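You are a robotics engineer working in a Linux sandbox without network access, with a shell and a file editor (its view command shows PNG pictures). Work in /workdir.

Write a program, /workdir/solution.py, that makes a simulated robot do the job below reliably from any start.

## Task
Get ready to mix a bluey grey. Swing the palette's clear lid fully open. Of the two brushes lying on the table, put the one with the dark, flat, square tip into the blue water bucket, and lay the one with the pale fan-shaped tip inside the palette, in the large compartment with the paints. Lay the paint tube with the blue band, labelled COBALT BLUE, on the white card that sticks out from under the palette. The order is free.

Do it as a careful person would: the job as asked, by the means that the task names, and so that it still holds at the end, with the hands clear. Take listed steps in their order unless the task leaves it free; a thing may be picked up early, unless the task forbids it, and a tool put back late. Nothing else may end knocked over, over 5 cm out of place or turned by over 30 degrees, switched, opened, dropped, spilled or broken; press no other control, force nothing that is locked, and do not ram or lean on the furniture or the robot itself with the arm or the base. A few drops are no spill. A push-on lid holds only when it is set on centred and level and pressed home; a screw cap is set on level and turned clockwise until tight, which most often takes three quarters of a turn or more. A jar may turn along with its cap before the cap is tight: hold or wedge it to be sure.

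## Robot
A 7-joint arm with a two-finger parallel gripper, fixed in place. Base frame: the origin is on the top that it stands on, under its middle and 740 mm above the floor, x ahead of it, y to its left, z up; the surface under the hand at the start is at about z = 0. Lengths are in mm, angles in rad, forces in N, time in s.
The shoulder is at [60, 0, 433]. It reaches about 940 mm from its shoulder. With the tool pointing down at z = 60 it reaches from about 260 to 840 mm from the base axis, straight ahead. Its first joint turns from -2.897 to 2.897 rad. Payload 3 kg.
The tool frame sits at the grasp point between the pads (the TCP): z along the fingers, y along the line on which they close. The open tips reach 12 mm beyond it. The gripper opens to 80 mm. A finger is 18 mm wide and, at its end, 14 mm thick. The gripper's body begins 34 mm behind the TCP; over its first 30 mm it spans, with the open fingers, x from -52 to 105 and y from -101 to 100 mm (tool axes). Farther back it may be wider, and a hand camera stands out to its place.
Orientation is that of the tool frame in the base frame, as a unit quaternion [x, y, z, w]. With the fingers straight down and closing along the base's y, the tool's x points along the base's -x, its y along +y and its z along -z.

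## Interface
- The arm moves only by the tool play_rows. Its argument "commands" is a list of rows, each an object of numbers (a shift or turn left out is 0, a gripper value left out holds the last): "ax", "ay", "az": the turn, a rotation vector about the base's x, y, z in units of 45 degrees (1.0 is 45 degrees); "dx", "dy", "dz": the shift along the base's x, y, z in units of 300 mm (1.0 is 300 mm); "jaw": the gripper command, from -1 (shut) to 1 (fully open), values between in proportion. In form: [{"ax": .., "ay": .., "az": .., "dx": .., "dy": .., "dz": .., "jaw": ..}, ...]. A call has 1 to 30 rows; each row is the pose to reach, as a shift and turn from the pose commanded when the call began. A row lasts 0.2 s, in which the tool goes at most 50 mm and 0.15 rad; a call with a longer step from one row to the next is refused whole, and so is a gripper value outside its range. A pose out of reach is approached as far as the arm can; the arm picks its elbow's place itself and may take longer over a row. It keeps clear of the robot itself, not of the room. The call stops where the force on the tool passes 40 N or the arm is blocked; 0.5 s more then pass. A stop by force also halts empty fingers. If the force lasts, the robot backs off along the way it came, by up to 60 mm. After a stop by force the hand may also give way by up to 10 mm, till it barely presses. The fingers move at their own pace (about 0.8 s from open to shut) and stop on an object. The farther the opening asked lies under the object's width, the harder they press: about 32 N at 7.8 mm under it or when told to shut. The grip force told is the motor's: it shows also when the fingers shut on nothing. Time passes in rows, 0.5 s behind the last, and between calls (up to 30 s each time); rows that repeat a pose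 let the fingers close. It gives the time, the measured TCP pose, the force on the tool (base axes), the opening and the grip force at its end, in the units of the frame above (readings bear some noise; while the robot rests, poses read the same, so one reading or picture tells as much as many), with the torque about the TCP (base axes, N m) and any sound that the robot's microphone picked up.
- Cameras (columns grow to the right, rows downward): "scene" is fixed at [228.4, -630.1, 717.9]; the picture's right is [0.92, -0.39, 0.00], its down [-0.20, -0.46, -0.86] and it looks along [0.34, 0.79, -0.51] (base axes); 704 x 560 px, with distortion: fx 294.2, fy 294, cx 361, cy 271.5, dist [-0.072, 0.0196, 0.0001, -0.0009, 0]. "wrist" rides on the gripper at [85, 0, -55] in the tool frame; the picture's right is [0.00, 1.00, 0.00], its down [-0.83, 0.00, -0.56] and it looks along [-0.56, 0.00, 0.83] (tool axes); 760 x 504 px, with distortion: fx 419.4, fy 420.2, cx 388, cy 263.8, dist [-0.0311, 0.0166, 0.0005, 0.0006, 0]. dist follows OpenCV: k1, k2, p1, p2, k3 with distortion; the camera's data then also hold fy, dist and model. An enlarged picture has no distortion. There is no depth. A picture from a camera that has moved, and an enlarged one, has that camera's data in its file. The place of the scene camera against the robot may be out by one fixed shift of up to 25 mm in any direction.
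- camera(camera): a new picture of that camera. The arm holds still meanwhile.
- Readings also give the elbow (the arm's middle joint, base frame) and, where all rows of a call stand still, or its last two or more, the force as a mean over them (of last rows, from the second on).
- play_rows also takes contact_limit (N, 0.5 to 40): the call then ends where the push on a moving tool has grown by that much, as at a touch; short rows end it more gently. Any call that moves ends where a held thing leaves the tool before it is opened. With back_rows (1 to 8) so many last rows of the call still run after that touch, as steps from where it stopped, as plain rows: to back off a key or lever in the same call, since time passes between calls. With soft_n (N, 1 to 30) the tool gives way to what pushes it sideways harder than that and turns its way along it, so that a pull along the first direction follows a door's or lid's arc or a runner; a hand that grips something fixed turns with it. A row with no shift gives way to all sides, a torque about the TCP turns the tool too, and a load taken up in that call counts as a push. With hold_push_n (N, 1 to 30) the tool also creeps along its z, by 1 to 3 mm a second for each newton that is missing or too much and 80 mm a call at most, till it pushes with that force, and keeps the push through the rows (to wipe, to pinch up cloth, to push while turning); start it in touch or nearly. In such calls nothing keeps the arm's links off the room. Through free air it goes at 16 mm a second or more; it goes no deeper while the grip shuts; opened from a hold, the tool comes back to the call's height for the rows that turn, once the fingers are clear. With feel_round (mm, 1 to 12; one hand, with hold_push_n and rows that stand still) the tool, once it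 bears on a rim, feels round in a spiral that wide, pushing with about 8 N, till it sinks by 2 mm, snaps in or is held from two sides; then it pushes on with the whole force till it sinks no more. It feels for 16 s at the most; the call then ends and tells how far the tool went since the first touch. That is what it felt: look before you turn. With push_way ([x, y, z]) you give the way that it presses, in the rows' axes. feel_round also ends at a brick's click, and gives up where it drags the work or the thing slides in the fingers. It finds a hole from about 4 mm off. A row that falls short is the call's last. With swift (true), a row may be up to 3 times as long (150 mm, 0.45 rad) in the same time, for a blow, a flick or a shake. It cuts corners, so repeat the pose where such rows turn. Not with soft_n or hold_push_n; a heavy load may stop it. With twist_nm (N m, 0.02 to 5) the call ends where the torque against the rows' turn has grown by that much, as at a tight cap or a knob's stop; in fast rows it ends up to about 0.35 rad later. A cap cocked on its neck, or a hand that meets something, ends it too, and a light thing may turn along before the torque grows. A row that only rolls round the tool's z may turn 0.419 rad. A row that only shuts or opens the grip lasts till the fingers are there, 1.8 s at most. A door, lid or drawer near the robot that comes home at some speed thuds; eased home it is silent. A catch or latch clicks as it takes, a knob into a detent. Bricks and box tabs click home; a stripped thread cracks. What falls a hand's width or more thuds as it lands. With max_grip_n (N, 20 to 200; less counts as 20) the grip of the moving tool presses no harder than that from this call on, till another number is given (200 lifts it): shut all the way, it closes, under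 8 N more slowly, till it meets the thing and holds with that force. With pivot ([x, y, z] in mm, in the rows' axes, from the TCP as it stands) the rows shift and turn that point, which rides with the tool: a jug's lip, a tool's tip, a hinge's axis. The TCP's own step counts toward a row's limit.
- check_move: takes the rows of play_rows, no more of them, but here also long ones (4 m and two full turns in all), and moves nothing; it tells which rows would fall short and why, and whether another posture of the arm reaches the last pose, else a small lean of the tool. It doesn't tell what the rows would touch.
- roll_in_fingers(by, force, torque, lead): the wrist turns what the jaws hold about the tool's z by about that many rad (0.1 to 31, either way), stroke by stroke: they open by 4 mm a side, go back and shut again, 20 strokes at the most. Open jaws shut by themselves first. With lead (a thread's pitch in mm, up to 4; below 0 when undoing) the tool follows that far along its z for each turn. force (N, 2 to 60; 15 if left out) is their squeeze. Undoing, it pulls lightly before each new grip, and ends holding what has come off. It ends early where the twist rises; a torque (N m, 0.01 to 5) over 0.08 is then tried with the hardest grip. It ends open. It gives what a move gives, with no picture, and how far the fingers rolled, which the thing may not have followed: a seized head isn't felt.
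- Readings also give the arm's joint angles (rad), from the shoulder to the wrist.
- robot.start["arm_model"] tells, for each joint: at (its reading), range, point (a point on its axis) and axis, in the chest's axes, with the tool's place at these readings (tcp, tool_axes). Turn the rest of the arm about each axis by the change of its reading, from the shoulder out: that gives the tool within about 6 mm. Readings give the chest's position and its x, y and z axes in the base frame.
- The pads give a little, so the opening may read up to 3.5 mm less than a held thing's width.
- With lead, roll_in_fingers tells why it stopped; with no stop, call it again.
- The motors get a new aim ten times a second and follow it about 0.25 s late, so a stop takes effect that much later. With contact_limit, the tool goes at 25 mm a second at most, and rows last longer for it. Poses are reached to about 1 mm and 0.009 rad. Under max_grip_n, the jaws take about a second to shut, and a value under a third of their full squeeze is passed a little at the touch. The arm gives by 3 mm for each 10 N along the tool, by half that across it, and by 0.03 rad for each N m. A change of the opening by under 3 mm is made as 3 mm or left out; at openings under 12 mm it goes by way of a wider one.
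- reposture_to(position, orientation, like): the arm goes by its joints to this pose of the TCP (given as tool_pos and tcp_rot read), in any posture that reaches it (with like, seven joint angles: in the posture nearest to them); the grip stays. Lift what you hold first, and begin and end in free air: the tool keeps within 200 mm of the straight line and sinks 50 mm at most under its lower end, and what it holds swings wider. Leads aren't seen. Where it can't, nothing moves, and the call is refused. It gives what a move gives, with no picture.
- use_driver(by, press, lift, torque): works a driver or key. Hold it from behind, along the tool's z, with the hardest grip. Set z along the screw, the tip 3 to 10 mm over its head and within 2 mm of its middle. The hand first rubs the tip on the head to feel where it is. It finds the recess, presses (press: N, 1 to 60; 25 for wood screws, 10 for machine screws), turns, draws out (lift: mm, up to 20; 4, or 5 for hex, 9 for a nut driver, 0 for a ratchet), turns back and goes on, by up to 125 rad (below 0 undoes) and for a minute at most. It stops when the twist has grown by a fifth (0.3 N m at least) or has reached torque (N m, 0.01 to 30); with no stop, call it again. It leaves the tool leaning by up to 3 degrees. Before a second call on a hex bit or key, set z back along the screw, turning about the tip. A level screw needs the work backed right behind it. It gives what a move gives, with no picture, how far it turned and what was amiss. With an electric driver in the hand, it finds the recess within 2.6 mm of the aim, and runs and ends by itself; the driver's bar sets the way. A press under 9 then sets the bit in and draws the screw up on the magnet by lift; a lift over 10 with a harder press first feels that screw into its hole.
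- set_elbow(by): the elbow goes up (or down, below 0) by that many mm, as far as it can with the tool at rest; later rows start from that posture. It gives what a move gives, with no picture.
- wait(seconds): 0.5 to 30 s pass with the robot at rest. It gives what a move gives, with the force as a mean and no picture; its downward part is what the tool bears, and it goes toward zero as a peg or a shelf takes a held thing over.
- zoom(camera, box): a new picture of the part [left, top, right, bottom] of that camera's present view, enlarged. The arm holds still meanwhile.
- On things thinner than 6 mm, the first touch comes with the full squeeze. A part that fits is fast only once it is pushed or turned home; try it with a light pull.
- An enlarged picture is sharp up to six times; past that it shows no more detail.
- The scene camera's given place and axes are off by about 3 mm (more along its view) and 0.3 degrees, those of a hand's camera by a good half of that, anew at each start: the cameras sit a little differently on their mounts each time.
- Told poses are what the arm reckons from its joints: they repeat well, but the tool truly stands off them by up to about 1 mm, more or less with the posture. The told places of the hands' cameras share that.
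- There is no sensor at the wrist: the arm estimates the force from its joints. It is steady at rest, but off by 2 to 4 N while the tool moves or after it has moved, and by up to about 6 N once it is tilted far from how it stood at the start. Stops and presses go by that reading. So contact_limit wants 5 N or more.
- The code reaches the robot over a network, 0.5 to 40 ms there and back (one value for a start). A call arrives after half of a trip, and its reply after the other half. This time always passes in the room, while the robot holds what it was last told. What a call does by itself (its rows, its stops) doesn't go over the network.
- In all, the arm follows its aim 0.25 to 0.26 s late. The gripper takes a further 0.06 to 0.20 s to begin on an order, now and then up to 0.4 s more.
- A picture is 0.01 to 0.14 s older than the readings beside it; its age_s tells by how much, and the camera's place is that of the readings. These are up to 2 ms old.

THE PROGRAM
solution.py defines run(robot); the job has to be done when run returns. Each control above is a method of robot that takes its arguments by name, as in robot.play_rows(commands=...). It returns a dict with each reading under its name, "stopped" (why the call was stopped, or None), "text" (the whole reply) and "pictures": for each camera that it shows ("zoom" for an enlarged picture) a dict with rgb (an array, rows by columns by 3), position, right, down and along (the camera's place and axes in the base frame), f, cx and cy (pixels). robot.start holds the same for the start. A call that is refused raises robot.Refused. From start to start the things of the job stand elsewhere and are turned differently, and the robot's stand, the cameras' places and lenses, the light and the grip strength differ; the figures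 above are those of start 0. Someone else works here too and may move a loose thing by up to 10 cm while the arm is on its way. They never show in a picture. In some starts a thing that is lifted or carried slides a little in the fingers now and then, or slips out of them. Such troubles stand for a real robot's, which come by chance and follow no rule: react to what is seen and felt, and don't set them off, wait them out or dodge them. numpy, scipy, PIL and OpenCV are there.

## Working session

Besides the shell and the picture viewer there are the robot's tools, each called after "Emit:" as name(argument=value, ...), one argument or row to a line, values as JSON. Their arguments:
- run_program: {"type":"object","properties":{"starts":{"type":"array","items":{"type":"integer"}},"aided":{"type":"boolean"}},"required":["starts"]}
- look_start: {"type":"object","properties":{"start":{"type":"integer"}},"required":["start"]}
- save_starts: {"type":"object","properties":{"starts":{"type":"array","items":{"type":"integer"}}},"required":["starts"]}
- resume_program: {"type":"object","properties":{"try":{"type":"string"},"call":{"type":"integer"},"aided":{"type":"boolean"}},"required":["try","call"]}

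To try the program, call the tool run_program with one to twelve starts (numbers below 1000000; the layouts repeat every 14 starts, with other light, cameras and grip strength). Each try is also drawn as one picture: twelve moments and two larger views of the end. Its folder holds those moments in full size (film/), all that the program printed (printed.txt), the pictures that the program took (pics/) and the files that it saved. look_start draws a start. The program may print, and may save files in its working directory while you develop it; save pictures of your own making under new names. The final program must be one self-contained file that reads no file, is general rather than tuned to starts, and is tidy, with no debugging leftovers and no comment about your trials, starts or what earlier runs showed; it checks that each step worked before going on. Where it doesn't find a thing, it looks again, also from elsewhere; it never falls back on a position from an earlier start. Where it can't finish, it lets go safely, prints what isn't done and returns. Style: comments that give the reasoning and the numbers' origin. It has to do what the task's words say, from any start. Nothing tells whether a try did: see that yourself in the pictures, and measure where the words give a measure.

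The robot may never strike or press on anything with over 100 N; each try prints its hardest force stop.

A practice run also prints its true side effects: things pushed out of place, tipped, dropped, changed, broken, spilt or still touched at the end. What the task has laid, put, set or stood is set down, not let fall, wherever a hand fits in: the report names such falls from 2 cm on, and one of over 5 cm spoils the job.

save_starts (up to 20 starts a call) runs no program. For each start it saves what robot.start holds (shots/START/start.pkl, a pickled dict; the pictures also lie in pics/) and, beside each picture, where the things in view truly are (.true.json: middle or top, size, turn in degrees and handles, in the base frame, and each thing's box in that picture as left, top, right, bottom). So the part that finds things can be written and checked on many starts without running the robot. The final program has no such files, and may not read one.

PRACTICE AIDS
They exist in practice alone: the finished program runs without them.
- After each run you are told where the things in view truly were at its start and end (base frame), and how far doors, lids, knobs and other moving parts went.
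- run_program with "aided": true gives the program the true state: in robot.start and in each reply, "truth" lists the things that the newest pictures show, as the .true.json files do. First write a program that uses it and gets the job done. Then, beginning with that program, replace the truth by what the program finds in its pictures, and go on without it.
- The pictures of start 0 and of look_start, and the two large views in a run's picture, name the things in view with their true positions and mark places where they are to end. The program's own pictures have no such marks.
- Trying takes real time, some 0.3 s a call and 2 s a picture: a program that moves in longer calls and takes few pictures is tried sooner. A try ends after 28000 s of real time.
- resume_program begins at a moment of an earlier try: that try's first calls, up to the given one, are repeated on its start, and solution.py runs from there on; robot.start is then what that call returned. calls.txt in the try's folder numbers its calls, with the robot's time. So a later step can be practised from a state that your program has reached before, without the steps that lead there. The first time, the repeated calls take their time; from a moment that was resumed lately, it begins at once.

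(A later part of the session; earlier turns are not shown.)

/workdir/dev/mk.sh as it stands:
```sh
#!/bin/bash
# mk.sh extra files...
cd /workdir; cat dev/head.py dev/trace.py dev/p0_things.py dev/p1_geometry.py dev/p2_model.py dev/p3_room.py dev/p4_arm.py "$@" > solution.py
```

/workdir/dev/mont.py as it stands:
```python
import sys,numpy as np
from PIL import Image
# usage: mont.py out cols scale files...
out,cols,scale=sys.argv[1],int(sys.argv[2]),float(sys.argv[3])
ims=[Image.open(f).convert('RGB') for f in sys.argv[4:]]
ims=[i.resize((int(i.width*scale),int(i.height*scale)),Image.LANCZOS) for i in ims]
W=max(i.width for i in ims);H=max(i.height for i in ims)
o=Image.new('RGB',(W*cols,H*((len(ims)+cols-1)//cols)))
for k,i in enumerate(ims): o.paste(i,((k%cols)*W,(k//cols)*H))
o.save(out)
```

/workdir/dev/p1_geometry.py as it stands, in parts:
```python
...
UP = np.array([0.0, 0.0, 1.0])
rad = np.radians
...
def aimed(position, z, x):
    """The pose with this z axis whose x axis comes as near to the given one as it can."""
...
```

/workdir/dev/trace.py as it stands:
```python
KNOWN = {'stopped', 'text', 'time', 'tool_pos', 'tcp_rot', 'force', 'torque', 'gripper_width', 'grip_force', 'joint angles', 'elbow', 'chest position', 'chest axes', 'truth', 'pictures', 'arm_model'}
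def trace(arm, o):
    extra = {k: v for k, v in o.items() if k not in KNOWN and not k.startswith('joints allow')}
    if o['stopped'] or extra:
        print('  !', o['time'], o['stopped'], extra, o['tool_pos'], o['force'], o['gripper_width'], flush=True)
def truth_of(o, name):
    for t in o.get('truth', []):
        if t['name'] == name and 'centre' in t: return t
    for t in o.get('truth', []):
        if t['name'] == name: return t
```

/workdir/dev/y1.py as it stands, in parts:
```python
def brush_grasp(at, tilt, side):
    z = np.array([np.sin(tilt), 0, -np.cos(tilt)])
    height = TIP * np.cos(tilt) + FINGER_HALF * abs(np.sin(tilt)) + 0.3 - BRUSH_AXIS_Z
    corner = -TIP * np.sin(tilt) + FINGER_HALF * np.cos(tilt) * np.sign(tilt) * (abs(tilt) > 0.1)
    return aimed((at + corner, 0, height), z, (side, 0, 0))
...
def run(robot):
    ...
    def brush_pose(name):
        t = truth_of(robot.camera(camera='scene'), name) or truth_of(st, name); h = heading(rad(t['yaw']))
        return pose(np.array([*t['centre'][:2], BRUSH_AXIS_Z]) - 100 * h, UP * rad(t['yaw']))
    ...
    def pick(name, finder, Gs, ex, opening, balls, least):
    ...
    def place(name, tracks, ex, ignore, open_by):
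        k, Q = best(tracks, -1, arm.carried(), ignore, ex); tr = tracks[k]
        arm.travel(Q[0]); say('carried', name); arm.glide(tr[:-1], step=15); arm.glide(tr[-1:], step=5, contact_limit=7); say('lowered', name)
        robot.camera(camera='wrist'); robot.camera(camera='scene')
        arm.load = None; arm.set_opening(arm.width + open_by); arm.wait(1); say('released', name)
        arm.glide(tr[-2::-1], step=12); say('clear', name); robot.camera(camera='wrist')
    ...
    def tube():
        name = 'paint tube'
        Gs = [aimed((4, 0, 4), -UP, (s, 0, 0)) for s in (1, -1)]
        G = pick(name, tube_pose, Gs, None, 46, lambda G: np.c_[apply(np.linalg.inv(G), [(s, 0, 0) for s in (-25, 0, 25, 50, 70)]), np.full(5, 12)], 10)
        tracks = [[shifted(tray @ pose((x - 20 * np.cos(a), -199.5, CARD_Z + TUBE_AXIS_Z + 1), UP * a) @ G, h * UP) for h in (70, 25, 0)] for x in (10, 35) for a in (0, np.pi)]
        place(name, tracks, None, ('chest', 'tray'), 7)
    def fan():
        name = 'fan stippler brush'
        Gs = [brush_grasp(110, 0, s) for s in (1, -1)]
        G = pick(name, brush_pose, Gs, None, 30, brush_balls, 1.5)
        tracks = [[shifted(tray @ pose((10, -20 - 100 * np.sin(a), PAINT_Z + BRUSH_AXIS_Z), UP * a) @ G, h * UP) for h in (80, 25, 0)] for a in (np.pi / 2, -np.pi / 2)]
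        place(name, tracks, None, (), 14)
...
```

```bash
cd /workdir; sed -i "s/and not k.startswith('joints allow')}/and not k.startswith(('joints allow', 'mean force'))}/" dev/trace.py; grep -v "mean force" runs/009_start0/printed.txt | head -32 | cut -c1-200; ls runs/009_start0/pics/*.png | tr '\n' ' '; python3 dev/mont.py tmp/m.png 3 0.62 $(ls runs/009_start0/pics/*.png | tail -10 | grep -v xx | sed -n '1,3p;7,10p')
```

```text
   plan 0 of 4 cost 1.01 [-0.76  0.51  0.14  2.42  1.56  1.24  0.23]
under 8.5 [507.4, -101.2, 177.0] F [1.5, -3.5, -1.1] w 0.0 24.7  | palette lid [587.0, -8.0, 197.0] None None 0.3
lift 10.8 [508.5, -100.2, 194.5] F [1.1, -3.4, -1.7] w 0.0 25.0  | palette lid [588.0, -6.0, 204.0] None None 3.4 | palette [588.0, -6.0, 169.0] -130.0 0 
70 15.7 [625.6, 38.5, 358.0] F [0.1, -4.5, -1.8] w 0.0 25.0  | palette lid [655.0, 72.0, 285.0] None None 69.7
88 20.6 [666.6, 86.5, 361.7] F [-0.7, -4.3, -0.4] w 0.0 24.5  | palette lid [705.0, 132.0, 265.0] None None 109.0 | palette [589.0, -6.0, 169.0] -130.0 0 
SETBACK tube no plan
after 21.7 [621.4, 33.3, 361.6] F [1.7, -0.5, -1.1] w 0.0 25.3  | flat brush [613.0, -454.0, 5.0] -56.0 0  | fan stippler brush [250.0, -115.0, 4.0] 7.0 0  | paint tube [230.0, 194.0, 8.0] -135.0 82 
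SETBACK tube no plan
after 22.8 [621.4, 33.6, 421.4] F [0.2, -2.8, -0.3] w 0.0 25.0  | flat brush [613.0, -454.0, 5.0] -56.0 0  | fan stippler brush [250.0, -115.0, 4.0] 7.0 0  | paint tube [230.0, 194.0, 8.0] -135.0 82 
   plan 0 of 1 cost 1.23 [ 0.3   0.8  -0.37  2.64  2.33  0.37  0.68]
above 32.1 [260.8, -114.0, 36.3] F [1.2, -4.4, 3.1] w 30.1 0.2  | fan stippler brush [250.0, -115.0, 4.0] 7.0 0 
down 34.0 [259.6, -113.7, 12.5] F [2.0, -4.4, 3.2] w 30.1 0.1  | fan stippler brush [250.0, -115.0, 4.0] 7.0 0 
   wanted [ 259.9 -113.8   12.3]
shut 35.1 [259.6, -113.7, 12.5] F [2.1, -4.3, 3.4] w 7.7 32.2  | fan stippler brush [250.0, -114.0, 4.0] 7.0 0 
held 35.1 [259.6, -113.7, 12.5] F [2.1, -4.3, 3.4] w 7.7 32.2  | fan stippler brush [250.0, -114.0, 4.0] 7.0 0  inhand [-9.5 -0.9  8.5]
lift15 36.4 [259.3, -113.7, 28.1] F [2.1, -3.8, 0.5] w 7.7 31.8  | fan stippler brush [250.0, -115.0, 20.0] 7.0 0  inhand [-9.4  0.2  8.1]
lifted 37.5 [259.6, -113.9, 97.9] F [2.3, 0.0, -1.0] w 7.7 32.1  | fan stippler brush [250.0, -115.0, 89.0] 7.0 0  inhand [-9.6 -0.1  9. ]
   plan 1 of 2 cost 1.33 [ 0.19  0.34 -0.17  2.4   0.14  0.41  0.62]
carried 44.7 [558.5, 5.3, 258.6] F [0.3, -2.9, 0.6] w 7.7 32.2  | fan stippler brush [565.0, -1.0, 250.0] 139.0 0  inhand [-9.  -0.6  8.6]
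lowered 47.7 [558.5, 5.1, 179.0] F [1.0, -0.1, 3.7] w 7.7 32.0  | fan stippler brush [565.0, -1.0, 170.0] 140.0 0  inhand [-8.9 -0.5  9. ]
released 50.2 [558.4, 5.1, 179.0] F [1.0, -0.1, 3.7] w 21.8 0.1  | fan stippler brush [570.0, 2.0, 163.0] 143.0 15 
clear 52.3 [558.6, 6.1, 258.5] F [2.1, -0.3, -0.2] w 21.8 0.0  | fan stippler brush [570.0, 2.0, 163.0] 143.0 15 
   plan 2 of 4 cost 0.99 [-0.52  1.02 -0.17  1.85 -0.37 -0.05  0.76]
above 58.2 [569.9, -389.8, 40.5] F [2.1, -0.9, 1.1] w 29.7 0.0  | flat brush [613.0, -454.0, 5.0] -56.0 0 
down 60.1 [570.0, -389.8, 14.9] F [1.8, -0.7, 1.3] w 29.7 0.1  | flat brush [613.0, -454.0, 5.0] -56.0 0 
   wanted [ 569.6 -389.6   14.7]
shut 61.5 [570.1, -389.8, 14.8] F [2.0, -0.7, 1.0] w 4.9 31.9  | flat brush [613.0, -454.0, 5.0] -56.0 0 
held 61.5 [570.1, -389.8, 14.8] F [2.0, -0.7, 1.0] w 4.9 31.9  | flat brush [613.0, -454.0, 5.0] -56.0 0  inhand [-69.5   0.   35.1]
lift15 62.8 [569.2, -389.3, 29.3] F [1.8, 0.2, -0.3] w 4.9 32.2  | flat brush [612.0, -454.0, 19.0] -56.0 0  inhand [-69.7  -0.4  35.6]
lifted 63.9 [569.4, -388.9, 99.3] F [3.7, -1.5, 0.3] w 4.9 32.1  | flat brush [612.0, -454.0, 89.0] -56.0 0  inhand [-69.8  -0.7  35.9]
   plan 10 of 193 cost 2.85 [-0.47  1.    0.1   1.33  1.34  0.87  1.07]
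   fall 13.0 gap 8.0 lean 11.0 planned centre [ 816. -200.  111.]
runs/009_start0/pics/000_scene.png runs/009_start0/pics/000_wrist.png runs/009_start0/pics/014_scene.png runs/009_start0/pics/016_scene.png runs/009_start0/pics/018_scene.png runs/009_start0/pics/024_scene.png runs/009_start0/pics/031_wrist.png runs/009_start0/pics/039_wrist.png runs/009_start0/pics/040_scene.png runs/009_start0/pics/044_wrist.png runs/009_start0/pics/045_scene.png runs/009_start0/pics/050_scene.png runs/009_start0/pics/057_wrist.png runs/009_start0/pics/065_wrist.png runs/009_start0/pics/066_scene.png runs/009_start0/pics/071_wrist.png 
```

View /workdir/tmp/m.png

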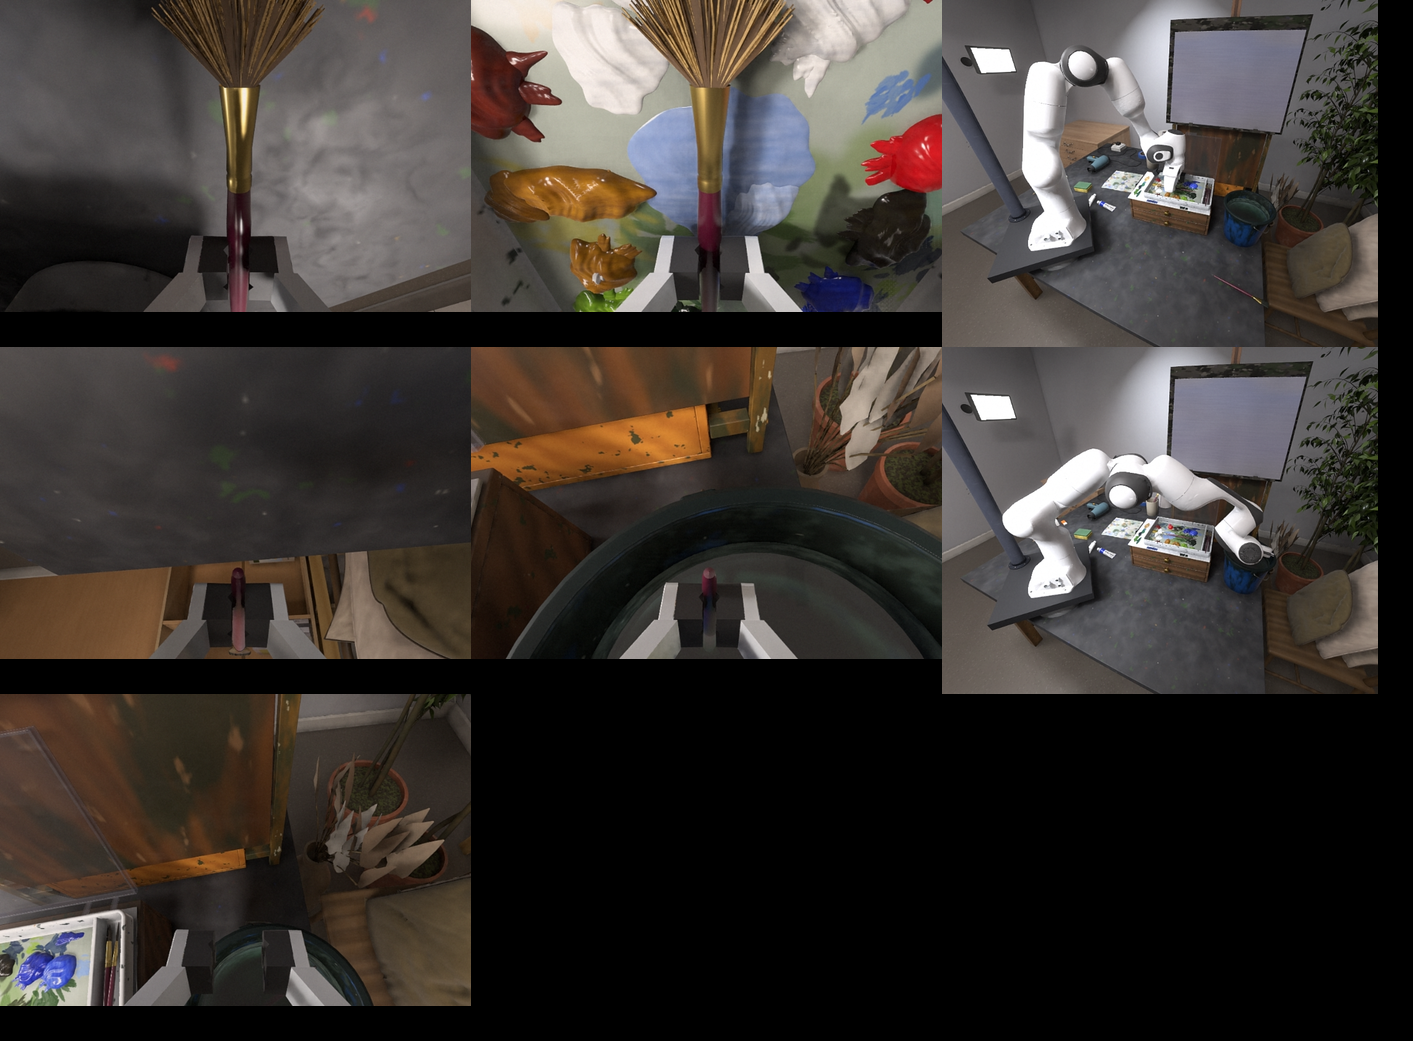

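```bash
cd /workdir; python3 - <<'E'
s=open('dev/y1.py').read()
s=s.replace("""        Gs = [aimed((4, 0, 4), -UP, (s, 0, 0)) for s in (1, -1)]
        G = pick(name, tube_pose, Gs, None,""","""        opts = [(x, t, s) for x in (6, 18, 28) for t in (0, -15, -28, 15) for s in (1, -1)]
        Gs = [aimed((x - 4 * np.sin(rad(t)), 0, 3 + abs(t) / 12), (np.sin(rad(t)), 0, -np.cos(rad(t))), (s, 0, 0)) for x, t, s in opts]
        G = pick(name, tube_pose, Gs, [x / 30 + abs(t) / 25 for x, t, s in opts],""")
s=s.replace("Gs = [brush_grasp(110, 0, s) for s in (1, -1)]\n        G = pick(name, brush_pose, Gs, None,","opts = [(x, t, s) for x in (110, 70, 135) for t in (0, 20, -20) for s in (1, -1)]\n        Gs = [brush_grasp(x, rad(t), s) for x, t, s in opts]\n        G = pick(name, brush_pose, Gs, [abs(x - 110) / 60 + abs(t) / 25 for x, t, s in opts],")
s=s.replace("robot.camera(camera='wrist'); robot.camera(camera='scene')\n","pass\n")
s=s.replace("t = truth_of(robot.camera(camera='scene'), name) or truth_of(st, name)","t = truth_of(robot.camera(camera='wrist'), name) or truth_of(robot.camera(camera='scene'), name) or truth_of(st, name)")
open('dev/y1.py','w').write(s)
E
dev/mk.sh dev/y1.py
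```

```text
(no output)
```

Emit:
run_program(
  starts=[1,5,7],
  aided=true,
)

```text
start 1: the program ran to its end; ended at 96 s after 68 calls; force stops 0; side effects: none; picture: runs/010_start1/film.png
truly, at the start (base frame, mm): palette lid middle [622.0, -43.0, 197.0], turned to 0.3 degrees (shut 0.0, open 109.0); flat brush middle [519.0, -379.0, 5.0], turned 119.0 degrees; water bucket middle [878.0, -218.0, 93.0], turned -139.0 degrees; fan stippler brush middle [155.0, -175.0, 4.0], turned -116.0 degrees; palette top [624.0, -41.0, 158.0], turned -130.0 degrees; paint tube middle [265.0, 159.0, 8.0], turned -135.0 degrees; test board middle [595.0, -22.0, 151.0], turned -130.0 degrees; easel frame middle [900.0, 61.0, 537.0], turned to 0.0 degrees (shut 0.0, open 7.0); palette middle [624.0, -41.0, 169.0], turned -130.0 degrees; canvas middle [892.0, 38.0, 638.0], turned -130.0 degrees; rigger brush middle [720.0, -137.0, 187.0], turned 50.0 degrees; upper paint drawer middle [583.0, -39.0, 95.0], slid to 0.0 (shut 0.0, open 155.0)
truly, at the end (base frame, mm): palette lid middle [741.0, 96.0, 265.0], turned to 109.0 degrees (shut 0.0, open 109.0); flat brush middle [905.0, -158.0, 99.0], turned -155.0 degrees; water bucket middle [878.0, -218.0, 93.0], turned -139.0 degrees; fan stippler brush middle [110.0, -141.0, 4.0], turned -115.0 degrees; palette top [624.0, -41.0, 158.0], turned -130.0 degrees; test board middle [595.0, -22.0, 151.0], turned -130.0 degrees; easel frame middle [900.0, 61.0, 537.0], turned to 0.0 degrees (shut 0.0, open 7.0); rigger brush middle [720.0, -138.0, 174.0], turned 50.0 degrees; detail brush middle [732.0, -138.0, 161.0], turned 50.0 degrees; round brush middle [720.0, -123.0, 161.0], turned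 50.0 degrees; canvas middle [892.0, 38.0, 638.0], turned -130.0 degrees; bucket handle middle [932.0, -281.0, 110.0], turned to -36.0 degrees (shut -36.0, open 100.0); palette middle [624.0, -41.0, 169.0], turned -130.0 degrees
truly, parts that move: palette lid turns from 0 (shut) to 109 (open) degrees: 0.3 at the start, 0.3 to 109 on the way, 109 at the end; easel frame turns from 0 (shut) to 7 (open) degrees: 0 at the start, 0 to 0 on the way, 0 at the end; upper paint drawer slides from 0 (shut) to 155 (open) mm: 0 at the start, 0 to 0 on the way, 0 at the end; lower paint drawer slides from 0 (shut) to 155 (open) mm: 0 at the start, 0 to 0 on the way, 0 at the end; bucket handle turns from -36 (shut) to 100 (open) degrees: -36 at the start, -36 to -36 on the way, -36 at the end
5.0 0 
   wanted [ 139.7 -206.5   12.3]
shut 60.8 [140.1, -206.6, 12.5] F [-0.6, 0.6, 0.6] w 0.0 31.5  | fan stippler brush [110.0, -141.0, 4.0] -115.0 0 
SETBACK fan missed
after 60.8 [140.1, -206.6, 12.5] F [-0.6, 0.6, 0.6] w 0.0 31.5  | flat brush [519.0, -379.0, 5.0] 119.0 0  | fan stippler brush [110.0, -141.0, 4.0] -115.0 0  | paint tube [468.0, 86.0, 161.0] -40.0 82 
SETBACK fan no plan
after 61.9 [139.6, -206.4, 72.4] F [0.8, 0.0, 0.3] w 0.0 30.5  | flat brush [519.0, -379.0, 5.0] 119.0 0  | fan stippler brush [110.0, -141.0, 4.0] -115.0 0  | paint tube [468.0, 86.0, 161.0] -40.0 82 
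   plan 3 of 3 cost 1.59 [-0.72  1.24 -0.05  1.13  0.17  1.11  0.21]
above 70.7 [556.6, -446.2, 40.0] F [-2.4, -1.9, -0.3] w 30.0 0.1  | flat brush [519.0, -379.0, 5.0] 119.0 0 
  ! 74.3 stopped in row 1: the force on the tool changed by as much as was asked; the commanded pose now lies on the row's line, as far along as the tool got {'stopped in row 1': "the force on the tool changed by as much as was asked; the commanded pose now lies on the row's line, as far along as the tool got"} [556.6, -446.7, 15.4] [-1.2, -0.3, -0.1] 30.0
down 74.3 [556.6, -446.7, 15.4] F [-1.2, -0.3, -0.1] w 30.0 0.2  | flat brush [519.0, -379.0, 5.0] 119.0 0 
   wanted [ 556.6 -446.9   14.7]
shut 75.4 [556.6, -446.7, 15.4] F [-0.9, -0.5, -0.5] w 4.8 40.5  | flat brush [519.0, -379.0, 5.0] 119.0 0 
held 75.4 [556.6, -446.7, 15.4] F [-0.9, -0.5, -0.5] w 4.8 40.5  | flat brush [519.0, -379.0, 5.0] 119.0 0  inhand [69.3  0.  36.1]
lift15 76.5 [556.0, -446.5, 29.8] F [-2.1, -0.6, -0.4] w 4.8 39.9  | flat brush [519.0, -379.0, 19.0] 119.0 0  inhand [68.7  0.5 36.3]
lifted 77.6 [555.8, -446.6, 100.1] F [0.1, -2.0, -1.0] w 4.8 40.4  | flat brush [519.0, -379.0, 90.0] 119.0 0  inhand [69.   0.7 35.6]
   plan 2 of 107 cost 3.38 [-0.59  1.34  0.57  0.9   0.69  0.7  -1.69]
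   fall 13.0 gap 8.0 lean 11.0 planned centre [ 896. -167.  111.]
   plan 0 of 1 cost 1.48 [-0.59  1.34  0.57  0.9   0.69  0.7  -1.69]
carried 83.2 [900.2, -169.1, 404.3] F [-0.8, -1.9, -0.2] w 4.8 39.8  | flat brush [894.0, -167.0, 326.0] -159.0 80  inhand [69.6  0.8 36.4]
lowered 88.5 [899.9, -169.4, 189.6] F [-2.1, -1.1, 0.6] w 4.8 39.9  | flat brush [893.0, -167.0, 112.0] -161.0 80  inhand [69.2  0.9 35.8]
released 90.9 [900.9, -168.7, 189.8] F [-1.0, -1.2, -0.3] w 18.8 0.1  | flat brush [905.0, -158.0, 99.0] -155.0 70 
clear 95.6 [899.8, -169.1, 404.5] F [-2.4, -0.8, 0.7] w 18.8 0.0  | flat brush [905.0, -158.0, 99.0] -155.0 70

start 5: the program ran to its end; ended at 112 s after 83 calls; force stops 1, the hardest at 40 N; side effects: none; picture: runs/010_start5/film.png
truly, at the start (base frame, mm): palette lid middle [409.0, -471.0, 197.0], turned to 0.3 degrees (shut 0.0, open 109.0); flat brush middle [91.0, -551.0, 5.0], turned 148.0 degrees; water bucket middle [342.0, -774.0, 93.0], turned -88.0 degrees; fan stippler brush middle [94.0, -311.0, 4.0], turned 171.0 degrees; palette top [412.0, -471.0, 158.0], turned -175.0 degrees; paint tube middle [300.0, -76.0, 8.0], turned -180.0 degrees; test board middle [405.0, -437.0, 151.0], turned -175.0 degrees; strut wing nut middle [727.0, -366.0, 363.0], turned to 0.0 degrees (shut 0.0, open 180.0)
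truly, at the end (base frame, mm): palette lid middle [591.0, -456.0, 265.0], turned to 109.0 degrees (shut 0.0, open 109.0); water bucket middle [342.0, -774.0, 93.0], turned -88.0 degrees; fan stippler brush middle [95.0, -311.0, 4.0], turned 171.0 degrees; palette top [412.0, -471.0, 158.0], turned -175.0 degrees; paint tube middle [395.0, -271.0, 161.0], turned -86.0 degrees; test board middle [405.0, -437.0, 151.0], turned -175.0 degrees; easel frame middle [679.0, -594.0, 537.0], turned to 0.0 degrees (shut 0.0, open 7.0); palette middle [412.0, -471.0, 169.0], turned -175.0 degrees; canvas middle [657.0, -604.0, 638.0], turned -175.0 degrees
truly, parts that move: palette lid turns from 0 (shut) to 109 (open) degrees: 0.3 at the start, 0.3 to 109 on the way, 109 at the end; strut wing nut turns from 0 (shut) to 180 (open) degrees: 0 at the start, 0 to 0 on the way, 0 at the end; upper paint drawer slides from 0 (shut) to 155 (open) mm: 0 at the start, 0 to 0 on the way, 0 at the end; easel frame turns from 0 (shut) to 7 (open) degrees: 0 at the start, 0 to 0 on the way, 0 at the end; lower paint drawer slides from 0 (shut) to 155 (open) mm: 0 at the start, 0 to 0 on the way, 0 at the end; bucket handle turns from -36 (shut) to 100 (open) degrees: -36 at the start, -36 to -36 on the way, -36 at the end
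] [-0.4, -2.4, 7.4] 30.0
down 89.6 [157.1, -592.6, 15.3] F [-0.4, -2.4, 7.4] w 30.0 0.1  | flat brush [91.0, -551.0, 5.0] 148.0 0 
   wanted [ 156.8 -592.1   14.7]
  ! 90.7 None {'stops so far': '1, the hardest at 40 N'} [157.9, -592.0, 15.2] [0.2, 0.9, 9.5] 4.8
shut 90.7 [157.9, -592.0, 15.2] F [0.2, 0.9, 9.5] w 4.8 36.7  | flat brush [91.0, -551.0, 5.0] 148.0 0 
held 90.7 [157.9, -592.0, 15.2] F [0.2, 0.9, 9.5] w 4.8 36.7  | flat brush [91.0, -551.0, 5.0] 148.0 0  inhand [70.4 -0.1 36.1]
  ! 92.7 None {'stops so far': '1, the hardest at 40 N'} [155.5, -591.7, 26.9] [-0.9, 0.2, -1.2] 4.8
lift15 92.7 [155.5, -591.7, 26.9] F [-0.9, 0.2, -1.2] w 4.8 36.9  | flat brush [89.0, -550.0, 16.0] 148.0 0  inhand [70.1  0.6 36.9]
  ! 94.0 None {'stops so far': '1, the hardest at 40 N'} [155.3, -591.5, 97.5] [-0.7, 0.2, -0.5] 4.8
lifted 94.0 [155.3, -591.5, 97.5] F [-0.7, 0.2, -0.5] w 4.8 37.7  | flat brush [89.0, -550.0, 87.0] 148.0 0  inhand [70.   0.6 36.5]
   plan 2 of 142 cost 3.07 [-1.03  1.29 -0.21  0.96  0.85  0.16 -0.63]
   fall 11.0 gap 6.0 lean 25.0 planned centre [ 368. -797.  102.]
   plan 0 of 1 cost 1.34 [-1.03  1.29 -0.21  0.96  0.85  0.16 -0.63]
  ! 96.5 None {'stops so far': '1, the hardest at 40 N'} [195.6, -688.3, 209.6] [-0.9, 0.0, -0.9] 4.8
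  ! 97.8 None {'stops so far': '1, the hardest at 40 N'} [250.5, -761.1, 366.7] [-2.0, -0.2, -1.3] 4.8
  ! 99.0 None {'stops so far': '1, the hardest at 40 N'} [375.5, -818.5, 391.7] [-3.1, -0.8, 0.0] 4.5
carried 99.0 [375.5, -818.5, 391.7] F [-3.1, -0.8, 0.0] w 4.5 36.3  | flat brush [367.0, -796.0, 316.0] 111.0 66  inhand [70.6 -0.9 36.3]
  ! 102.7 None {'stops so far': '1, the hardest at 40 N'} [374.7, -818.2, 201.7] [-2.2, -2.6, 1.1] 4.0
  ! 104.4 None {'stops so far': '1, the hardest at 40 N'} [375.9, -818.6, 176.4] [-2.1, -1.3, 0.9] 4.0
lowered 104.4 [375.9, -818.6, 176.4] F [-2.1, -1.3, 0.9] w 4.0 37.3  | flat brush [368.0, -796.0, 101.0] 111.0 68  inhand [70.1 -0.5 36.6]
  ! 105.3 None {'stops so far': '1, the hardest at 40 N'} [375.8, -818.6, 176.3] [-2.4, -0.7, 1.0] 18.0
  ! 106.8 None {'stops so far': '1, the hardest at 40 N'} [375.8, -818.6, 176.3] [-2.3, -0.8, 1.0] 18.0
released 106.8 [375.8, -818.6, 176.3] F [-2.3, -0.8, 1.0] w 18.0 0.0  | flat brush [355.0, -778.0, 63.0] 103.0 35 
  ! 111.5 None {'stops so far': '1, the hardest at 40 N'} [375.2, -818.6, 391.9] [-2.0, -0.6, -0.8] 18.0
clear 111.5 [375.2, -818.6, 391.9] F [-2.0, -0.6, -0.8] w 18.0 0.1  | flat brush [355.0, -778.0, 63.0] 103.0 35

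start 7: the program ran to its end; ended at 112 s after 80 calls; force stops 0; side effects: none; picture: runs/010_start7/film.png
truly, at the start (base frame, mm): palette lid middle [587.0, -8.0, 197.0], turned to 0.3 degrees (shut 0.0, open 109.0); flat brush middle [453.0, -403.0, 5.0], turned 88.0 degrees; water bucket middle [846.0, -166.0, 93.0], turned -130.0 degrees; fan stippler brush middle [265.0, -165.0, 4.0], turned 31.0 degrees; palette top [588.0, -6.0, 158.0], turned -130.0 degrees; paint tube middle [230.0, 194.0, 8.0], turned -135.0 degrees; test board middle [560.0, 13.0, 151.0], turned -130.0 degrees
truly, at the end (base frame, mm): palette lid middle [705.0, 132.0, 265.0], turned to 109.0 degrees (shut 0.0, open 109.0); flat brush middle [899.0, -145.0, 96.0], turned -136.0 degrees; water bucket middle [846.0, -166.0, 93.0], turned -130.0 degrees; fan stippler brush middle [570.0, 1.0, 163.0], turned 142.0 degrees; palette top [589.0, -6.0, 158.0], turned -130.0 degrees; paint tube middle [418.0, 101.0, 161.0], turned -40.0 degrees; test board middle [560.0, 13.0, 151.0], turned -130.0 degrees; easel frame middle [865.0, 96.0, 537.0], turned to 0.0 degrees (shut 0.0, open 7.0); bucket handle middle [910.0, -219.0, 110.0], turned to -36.0 degrees (shut -36.0, open 100.0); detail brush middle [697.0, -103.0, 161.0], turned 50.0 degrees; rigger brush middle [684.0, -102.0, 174.0], turned 50.0 degrees; canvas middle [856.0, 73.0, 638.0], turned -130.0 degrees; round brush middle [684.0, -87.0, 161.0], turned 50.0 degrees; palette middle [589.0, -6.0, 169.0], turned -130.0 degrees
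truly, parts that move: palette lid turns from 0 (shut) to 109 (open) degrees: 0.3 at the start, 0.3 to 109 on the way, 109 at the end; upper paint drawer slides from 0 (shut) to 155 (open) mm: 0 at the start, 0 to 0 on the way, 0 at the end; lower paint drawer slides from 0 (shut) to 155 (open) mm: 0 at the start, 0 to 0 on the way, 0 at the end; bucket handle turns from -36 (shut) to 100 (open) degrees: -36 at the start, -36 to -36 on the way, -36 at the end; strut wing nut turns from 0 (shut) to 180 (open) degrees: 0 at the start, 0 to 0 on the way, 0 at the end; easel frame turns from 0 (shut) to 7 (open) degrees: 0 at the start, 0 to 0 on the way, 0 at the end
 0.0, 0.9] w 7.9 25.9  | fan stippler brush [265.0, -165.0, 4.0] 31.0 0  inhand [-10.1  -0.1   8.3]
lift15 63.1 [273.5, -159.3, 27.6] F [0.7, -1.0, 0.3] w 7.9 25.5  | fan stippler brush [264.0, -165.0, 19.0] 31.0 0  inhand [-11.1   0.    8.6]
lifted 64.3 [273.7, -159.8, 97.9] F [0.7, -0.9, 0.7] w 7.9 26.3  | fan stippler brush [264.0, -165.0, 89.0] 31.0 5  inhand [-11.   -0.5   8.9]
   plan 1 of 2 cost 1.3 [ 0.19  0.34 -0.17  2.39  0.14  0.41  0.62]
carried 70.2 [558.5, 6.4, 258.3] F [-1.2, -1.1, 1.9] w 7.9 26.3  | fan stippler brush [566.0, -1.0, 250.0] 140.0 5  inhand [-10.5  -0.8   8.3]
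lowered 73.4 [558.5, 6.2, 178.5] F [1.2, 0.4, 2.6] w 7.9 25.6  | fan stippler brush [566.0, -2.0, 170.0] 140.0 5  inhand [-11.   -1.4   8.5]
released 76.1 [558.5, 6.1, 178.4] F [1.0, 0.5, 2.8] w 21.8 0.1  | fan stippler brush [570.0, 1.0, 163.0] 142.0 14 
clear 78.2 [557.8, 5.6, 258.1] F [0.6, -2.1, 0.2] w 21.8 0.0  | fan stippler brush [570.0, 1.0, 163.0] 142.0 14 
   plan 1 of 4 cost 0.83 [-0.96  1.22 -0.04  1.19  0.39  1.27  0.4 ]
above 84.9 [450.4, -484.4, 40.0] F [-1.6, -2.6, 1.3] w 29.7 0.1  | flat brush [453.0, -403.0, 5.0] 88.0 0 
down 87.6 [449.9, -484.6, 14.8] F [-2.2, -1.2, 0.2] w 29.7 0.1  | flat brush [453.0, -403.0, 5.0] 88.0 0 
   wanted [ 450.2 -484.5   15.3]
shut 88.7 [449.9, -484.6, 14.8] F [-2.1, -1.2, 0.3] w 4.6 25.9  | flat brush [452.0, -402.0, 5.0] 88.0 0 
held 88.7 [449.9, -484.6, 14.8] F [-2.1, -1.2, 0.3] w 4.6 25.9  | flat brush [452.0, -402.0, 5.0] 88.0 0  inhand [61.9 -0.6 55.6]
lift15 90.0 [450.3, -484.9, 30.0] F [-1.9, -1.0, -1.2] w 4.6 26.1  | flat brush [453.0, -403.0, 20.0] 88.0 0  inhand [61.2  0.  55.4]
lifted 91.2 [450.3, -484.3, 100.0] F [-2.5, -2.2, -1.0] w 4.6 26.0  | flat brush [452.0, -402.0, 90.0] 88.0 0  inhand [61.6 -0.8 55.5]
   plan 12 of 180 cost 2.12 [-0.18  1.16 -0.03  1.01  0.8   0.59 -1.38]
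   fall 10.0 gap 7.0 lean 18.0 planned centre [ 893. -149.  107.]
   plan 0 of 1 cost 0.7 [-0.18  1.16 -0.03  1.01  0.8   0.59 -1.38]
carried 98.7 [901.8, -136.6, 401.5] F [-0.6, -1.7, 0.0] w 4.3 26.0  | flat brush [892.0, -149.0, 320.0] -136.0 73  inhand [60.9 -0.  56.4]
lowered 104.9 [901.5, -137.9, 187.6] F [-1.0, -1.0, 1.0] w 4.3 26.0  | flat brush [893.0, -150.0, 106.0] -136.0 74  inhand [60.3 -0.1 56.9]
released 107.3 [901.5, -137.9, 187.6] F [-1.0, -0.9, 1.0] w 18.5 0.1  | flat brush [899.0, -145.0, 96.0] -136.0 66 
clear 112.0 [901.6, -137.3, 402.2] F [0.5, -1.4, -0.4] w 18.5 0.1  | flat brush [899.0, -145.0, 96.0] -136.0 66
```

```bash
cd /workdir; ls; ls dev runs; wc -l dev/*.py; cat dev/mk.sh
```

```text
dev
pics
runs
shots
solution.py
start0
tmp
dev:
base.py
head.py
layouts.py
mk.sh
mont.py
p0_things.py
p1_geometry.py
p2_model.py
p3_room.py
p4_arm.py
trace.py
vis.py
x1.py
x2.py
x3.py
x4.py
x5.py
y1.py

runs:
002_start1
003_start1
004_start1
005_start1
006_start1
007_start1
008_start1
009_start0
010_start1
010_start5
010_start7
   88 dev/base.py
    6 dev/head.py
    8 dev/layouts.py
   10 dev/mont.py
   27 dev/p0_things.py
   62 dev/p1_geometry.py
  125 dev/p2_model.py
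  215 dev/p3_room.py
  122 dev/p4_arm.py
   11 dev/trace.py
   40 dev/vis.py
   16 dev/x1.py
   22 dev/x2.py
   19 dev/x3.py
   29 dev/x4.py
   26 dev/x5.py
  109 dev/y1.py
  935 total
#!/bin/bash
# mk.sh extra files...
cd /workdir; cat dev/head.py dev/trace.py dev/p0_things.py dev/p1_geometry.py dev/p2_model.py dev/p3_room.py dev/p4_arm.py "$@" > solution.py
```

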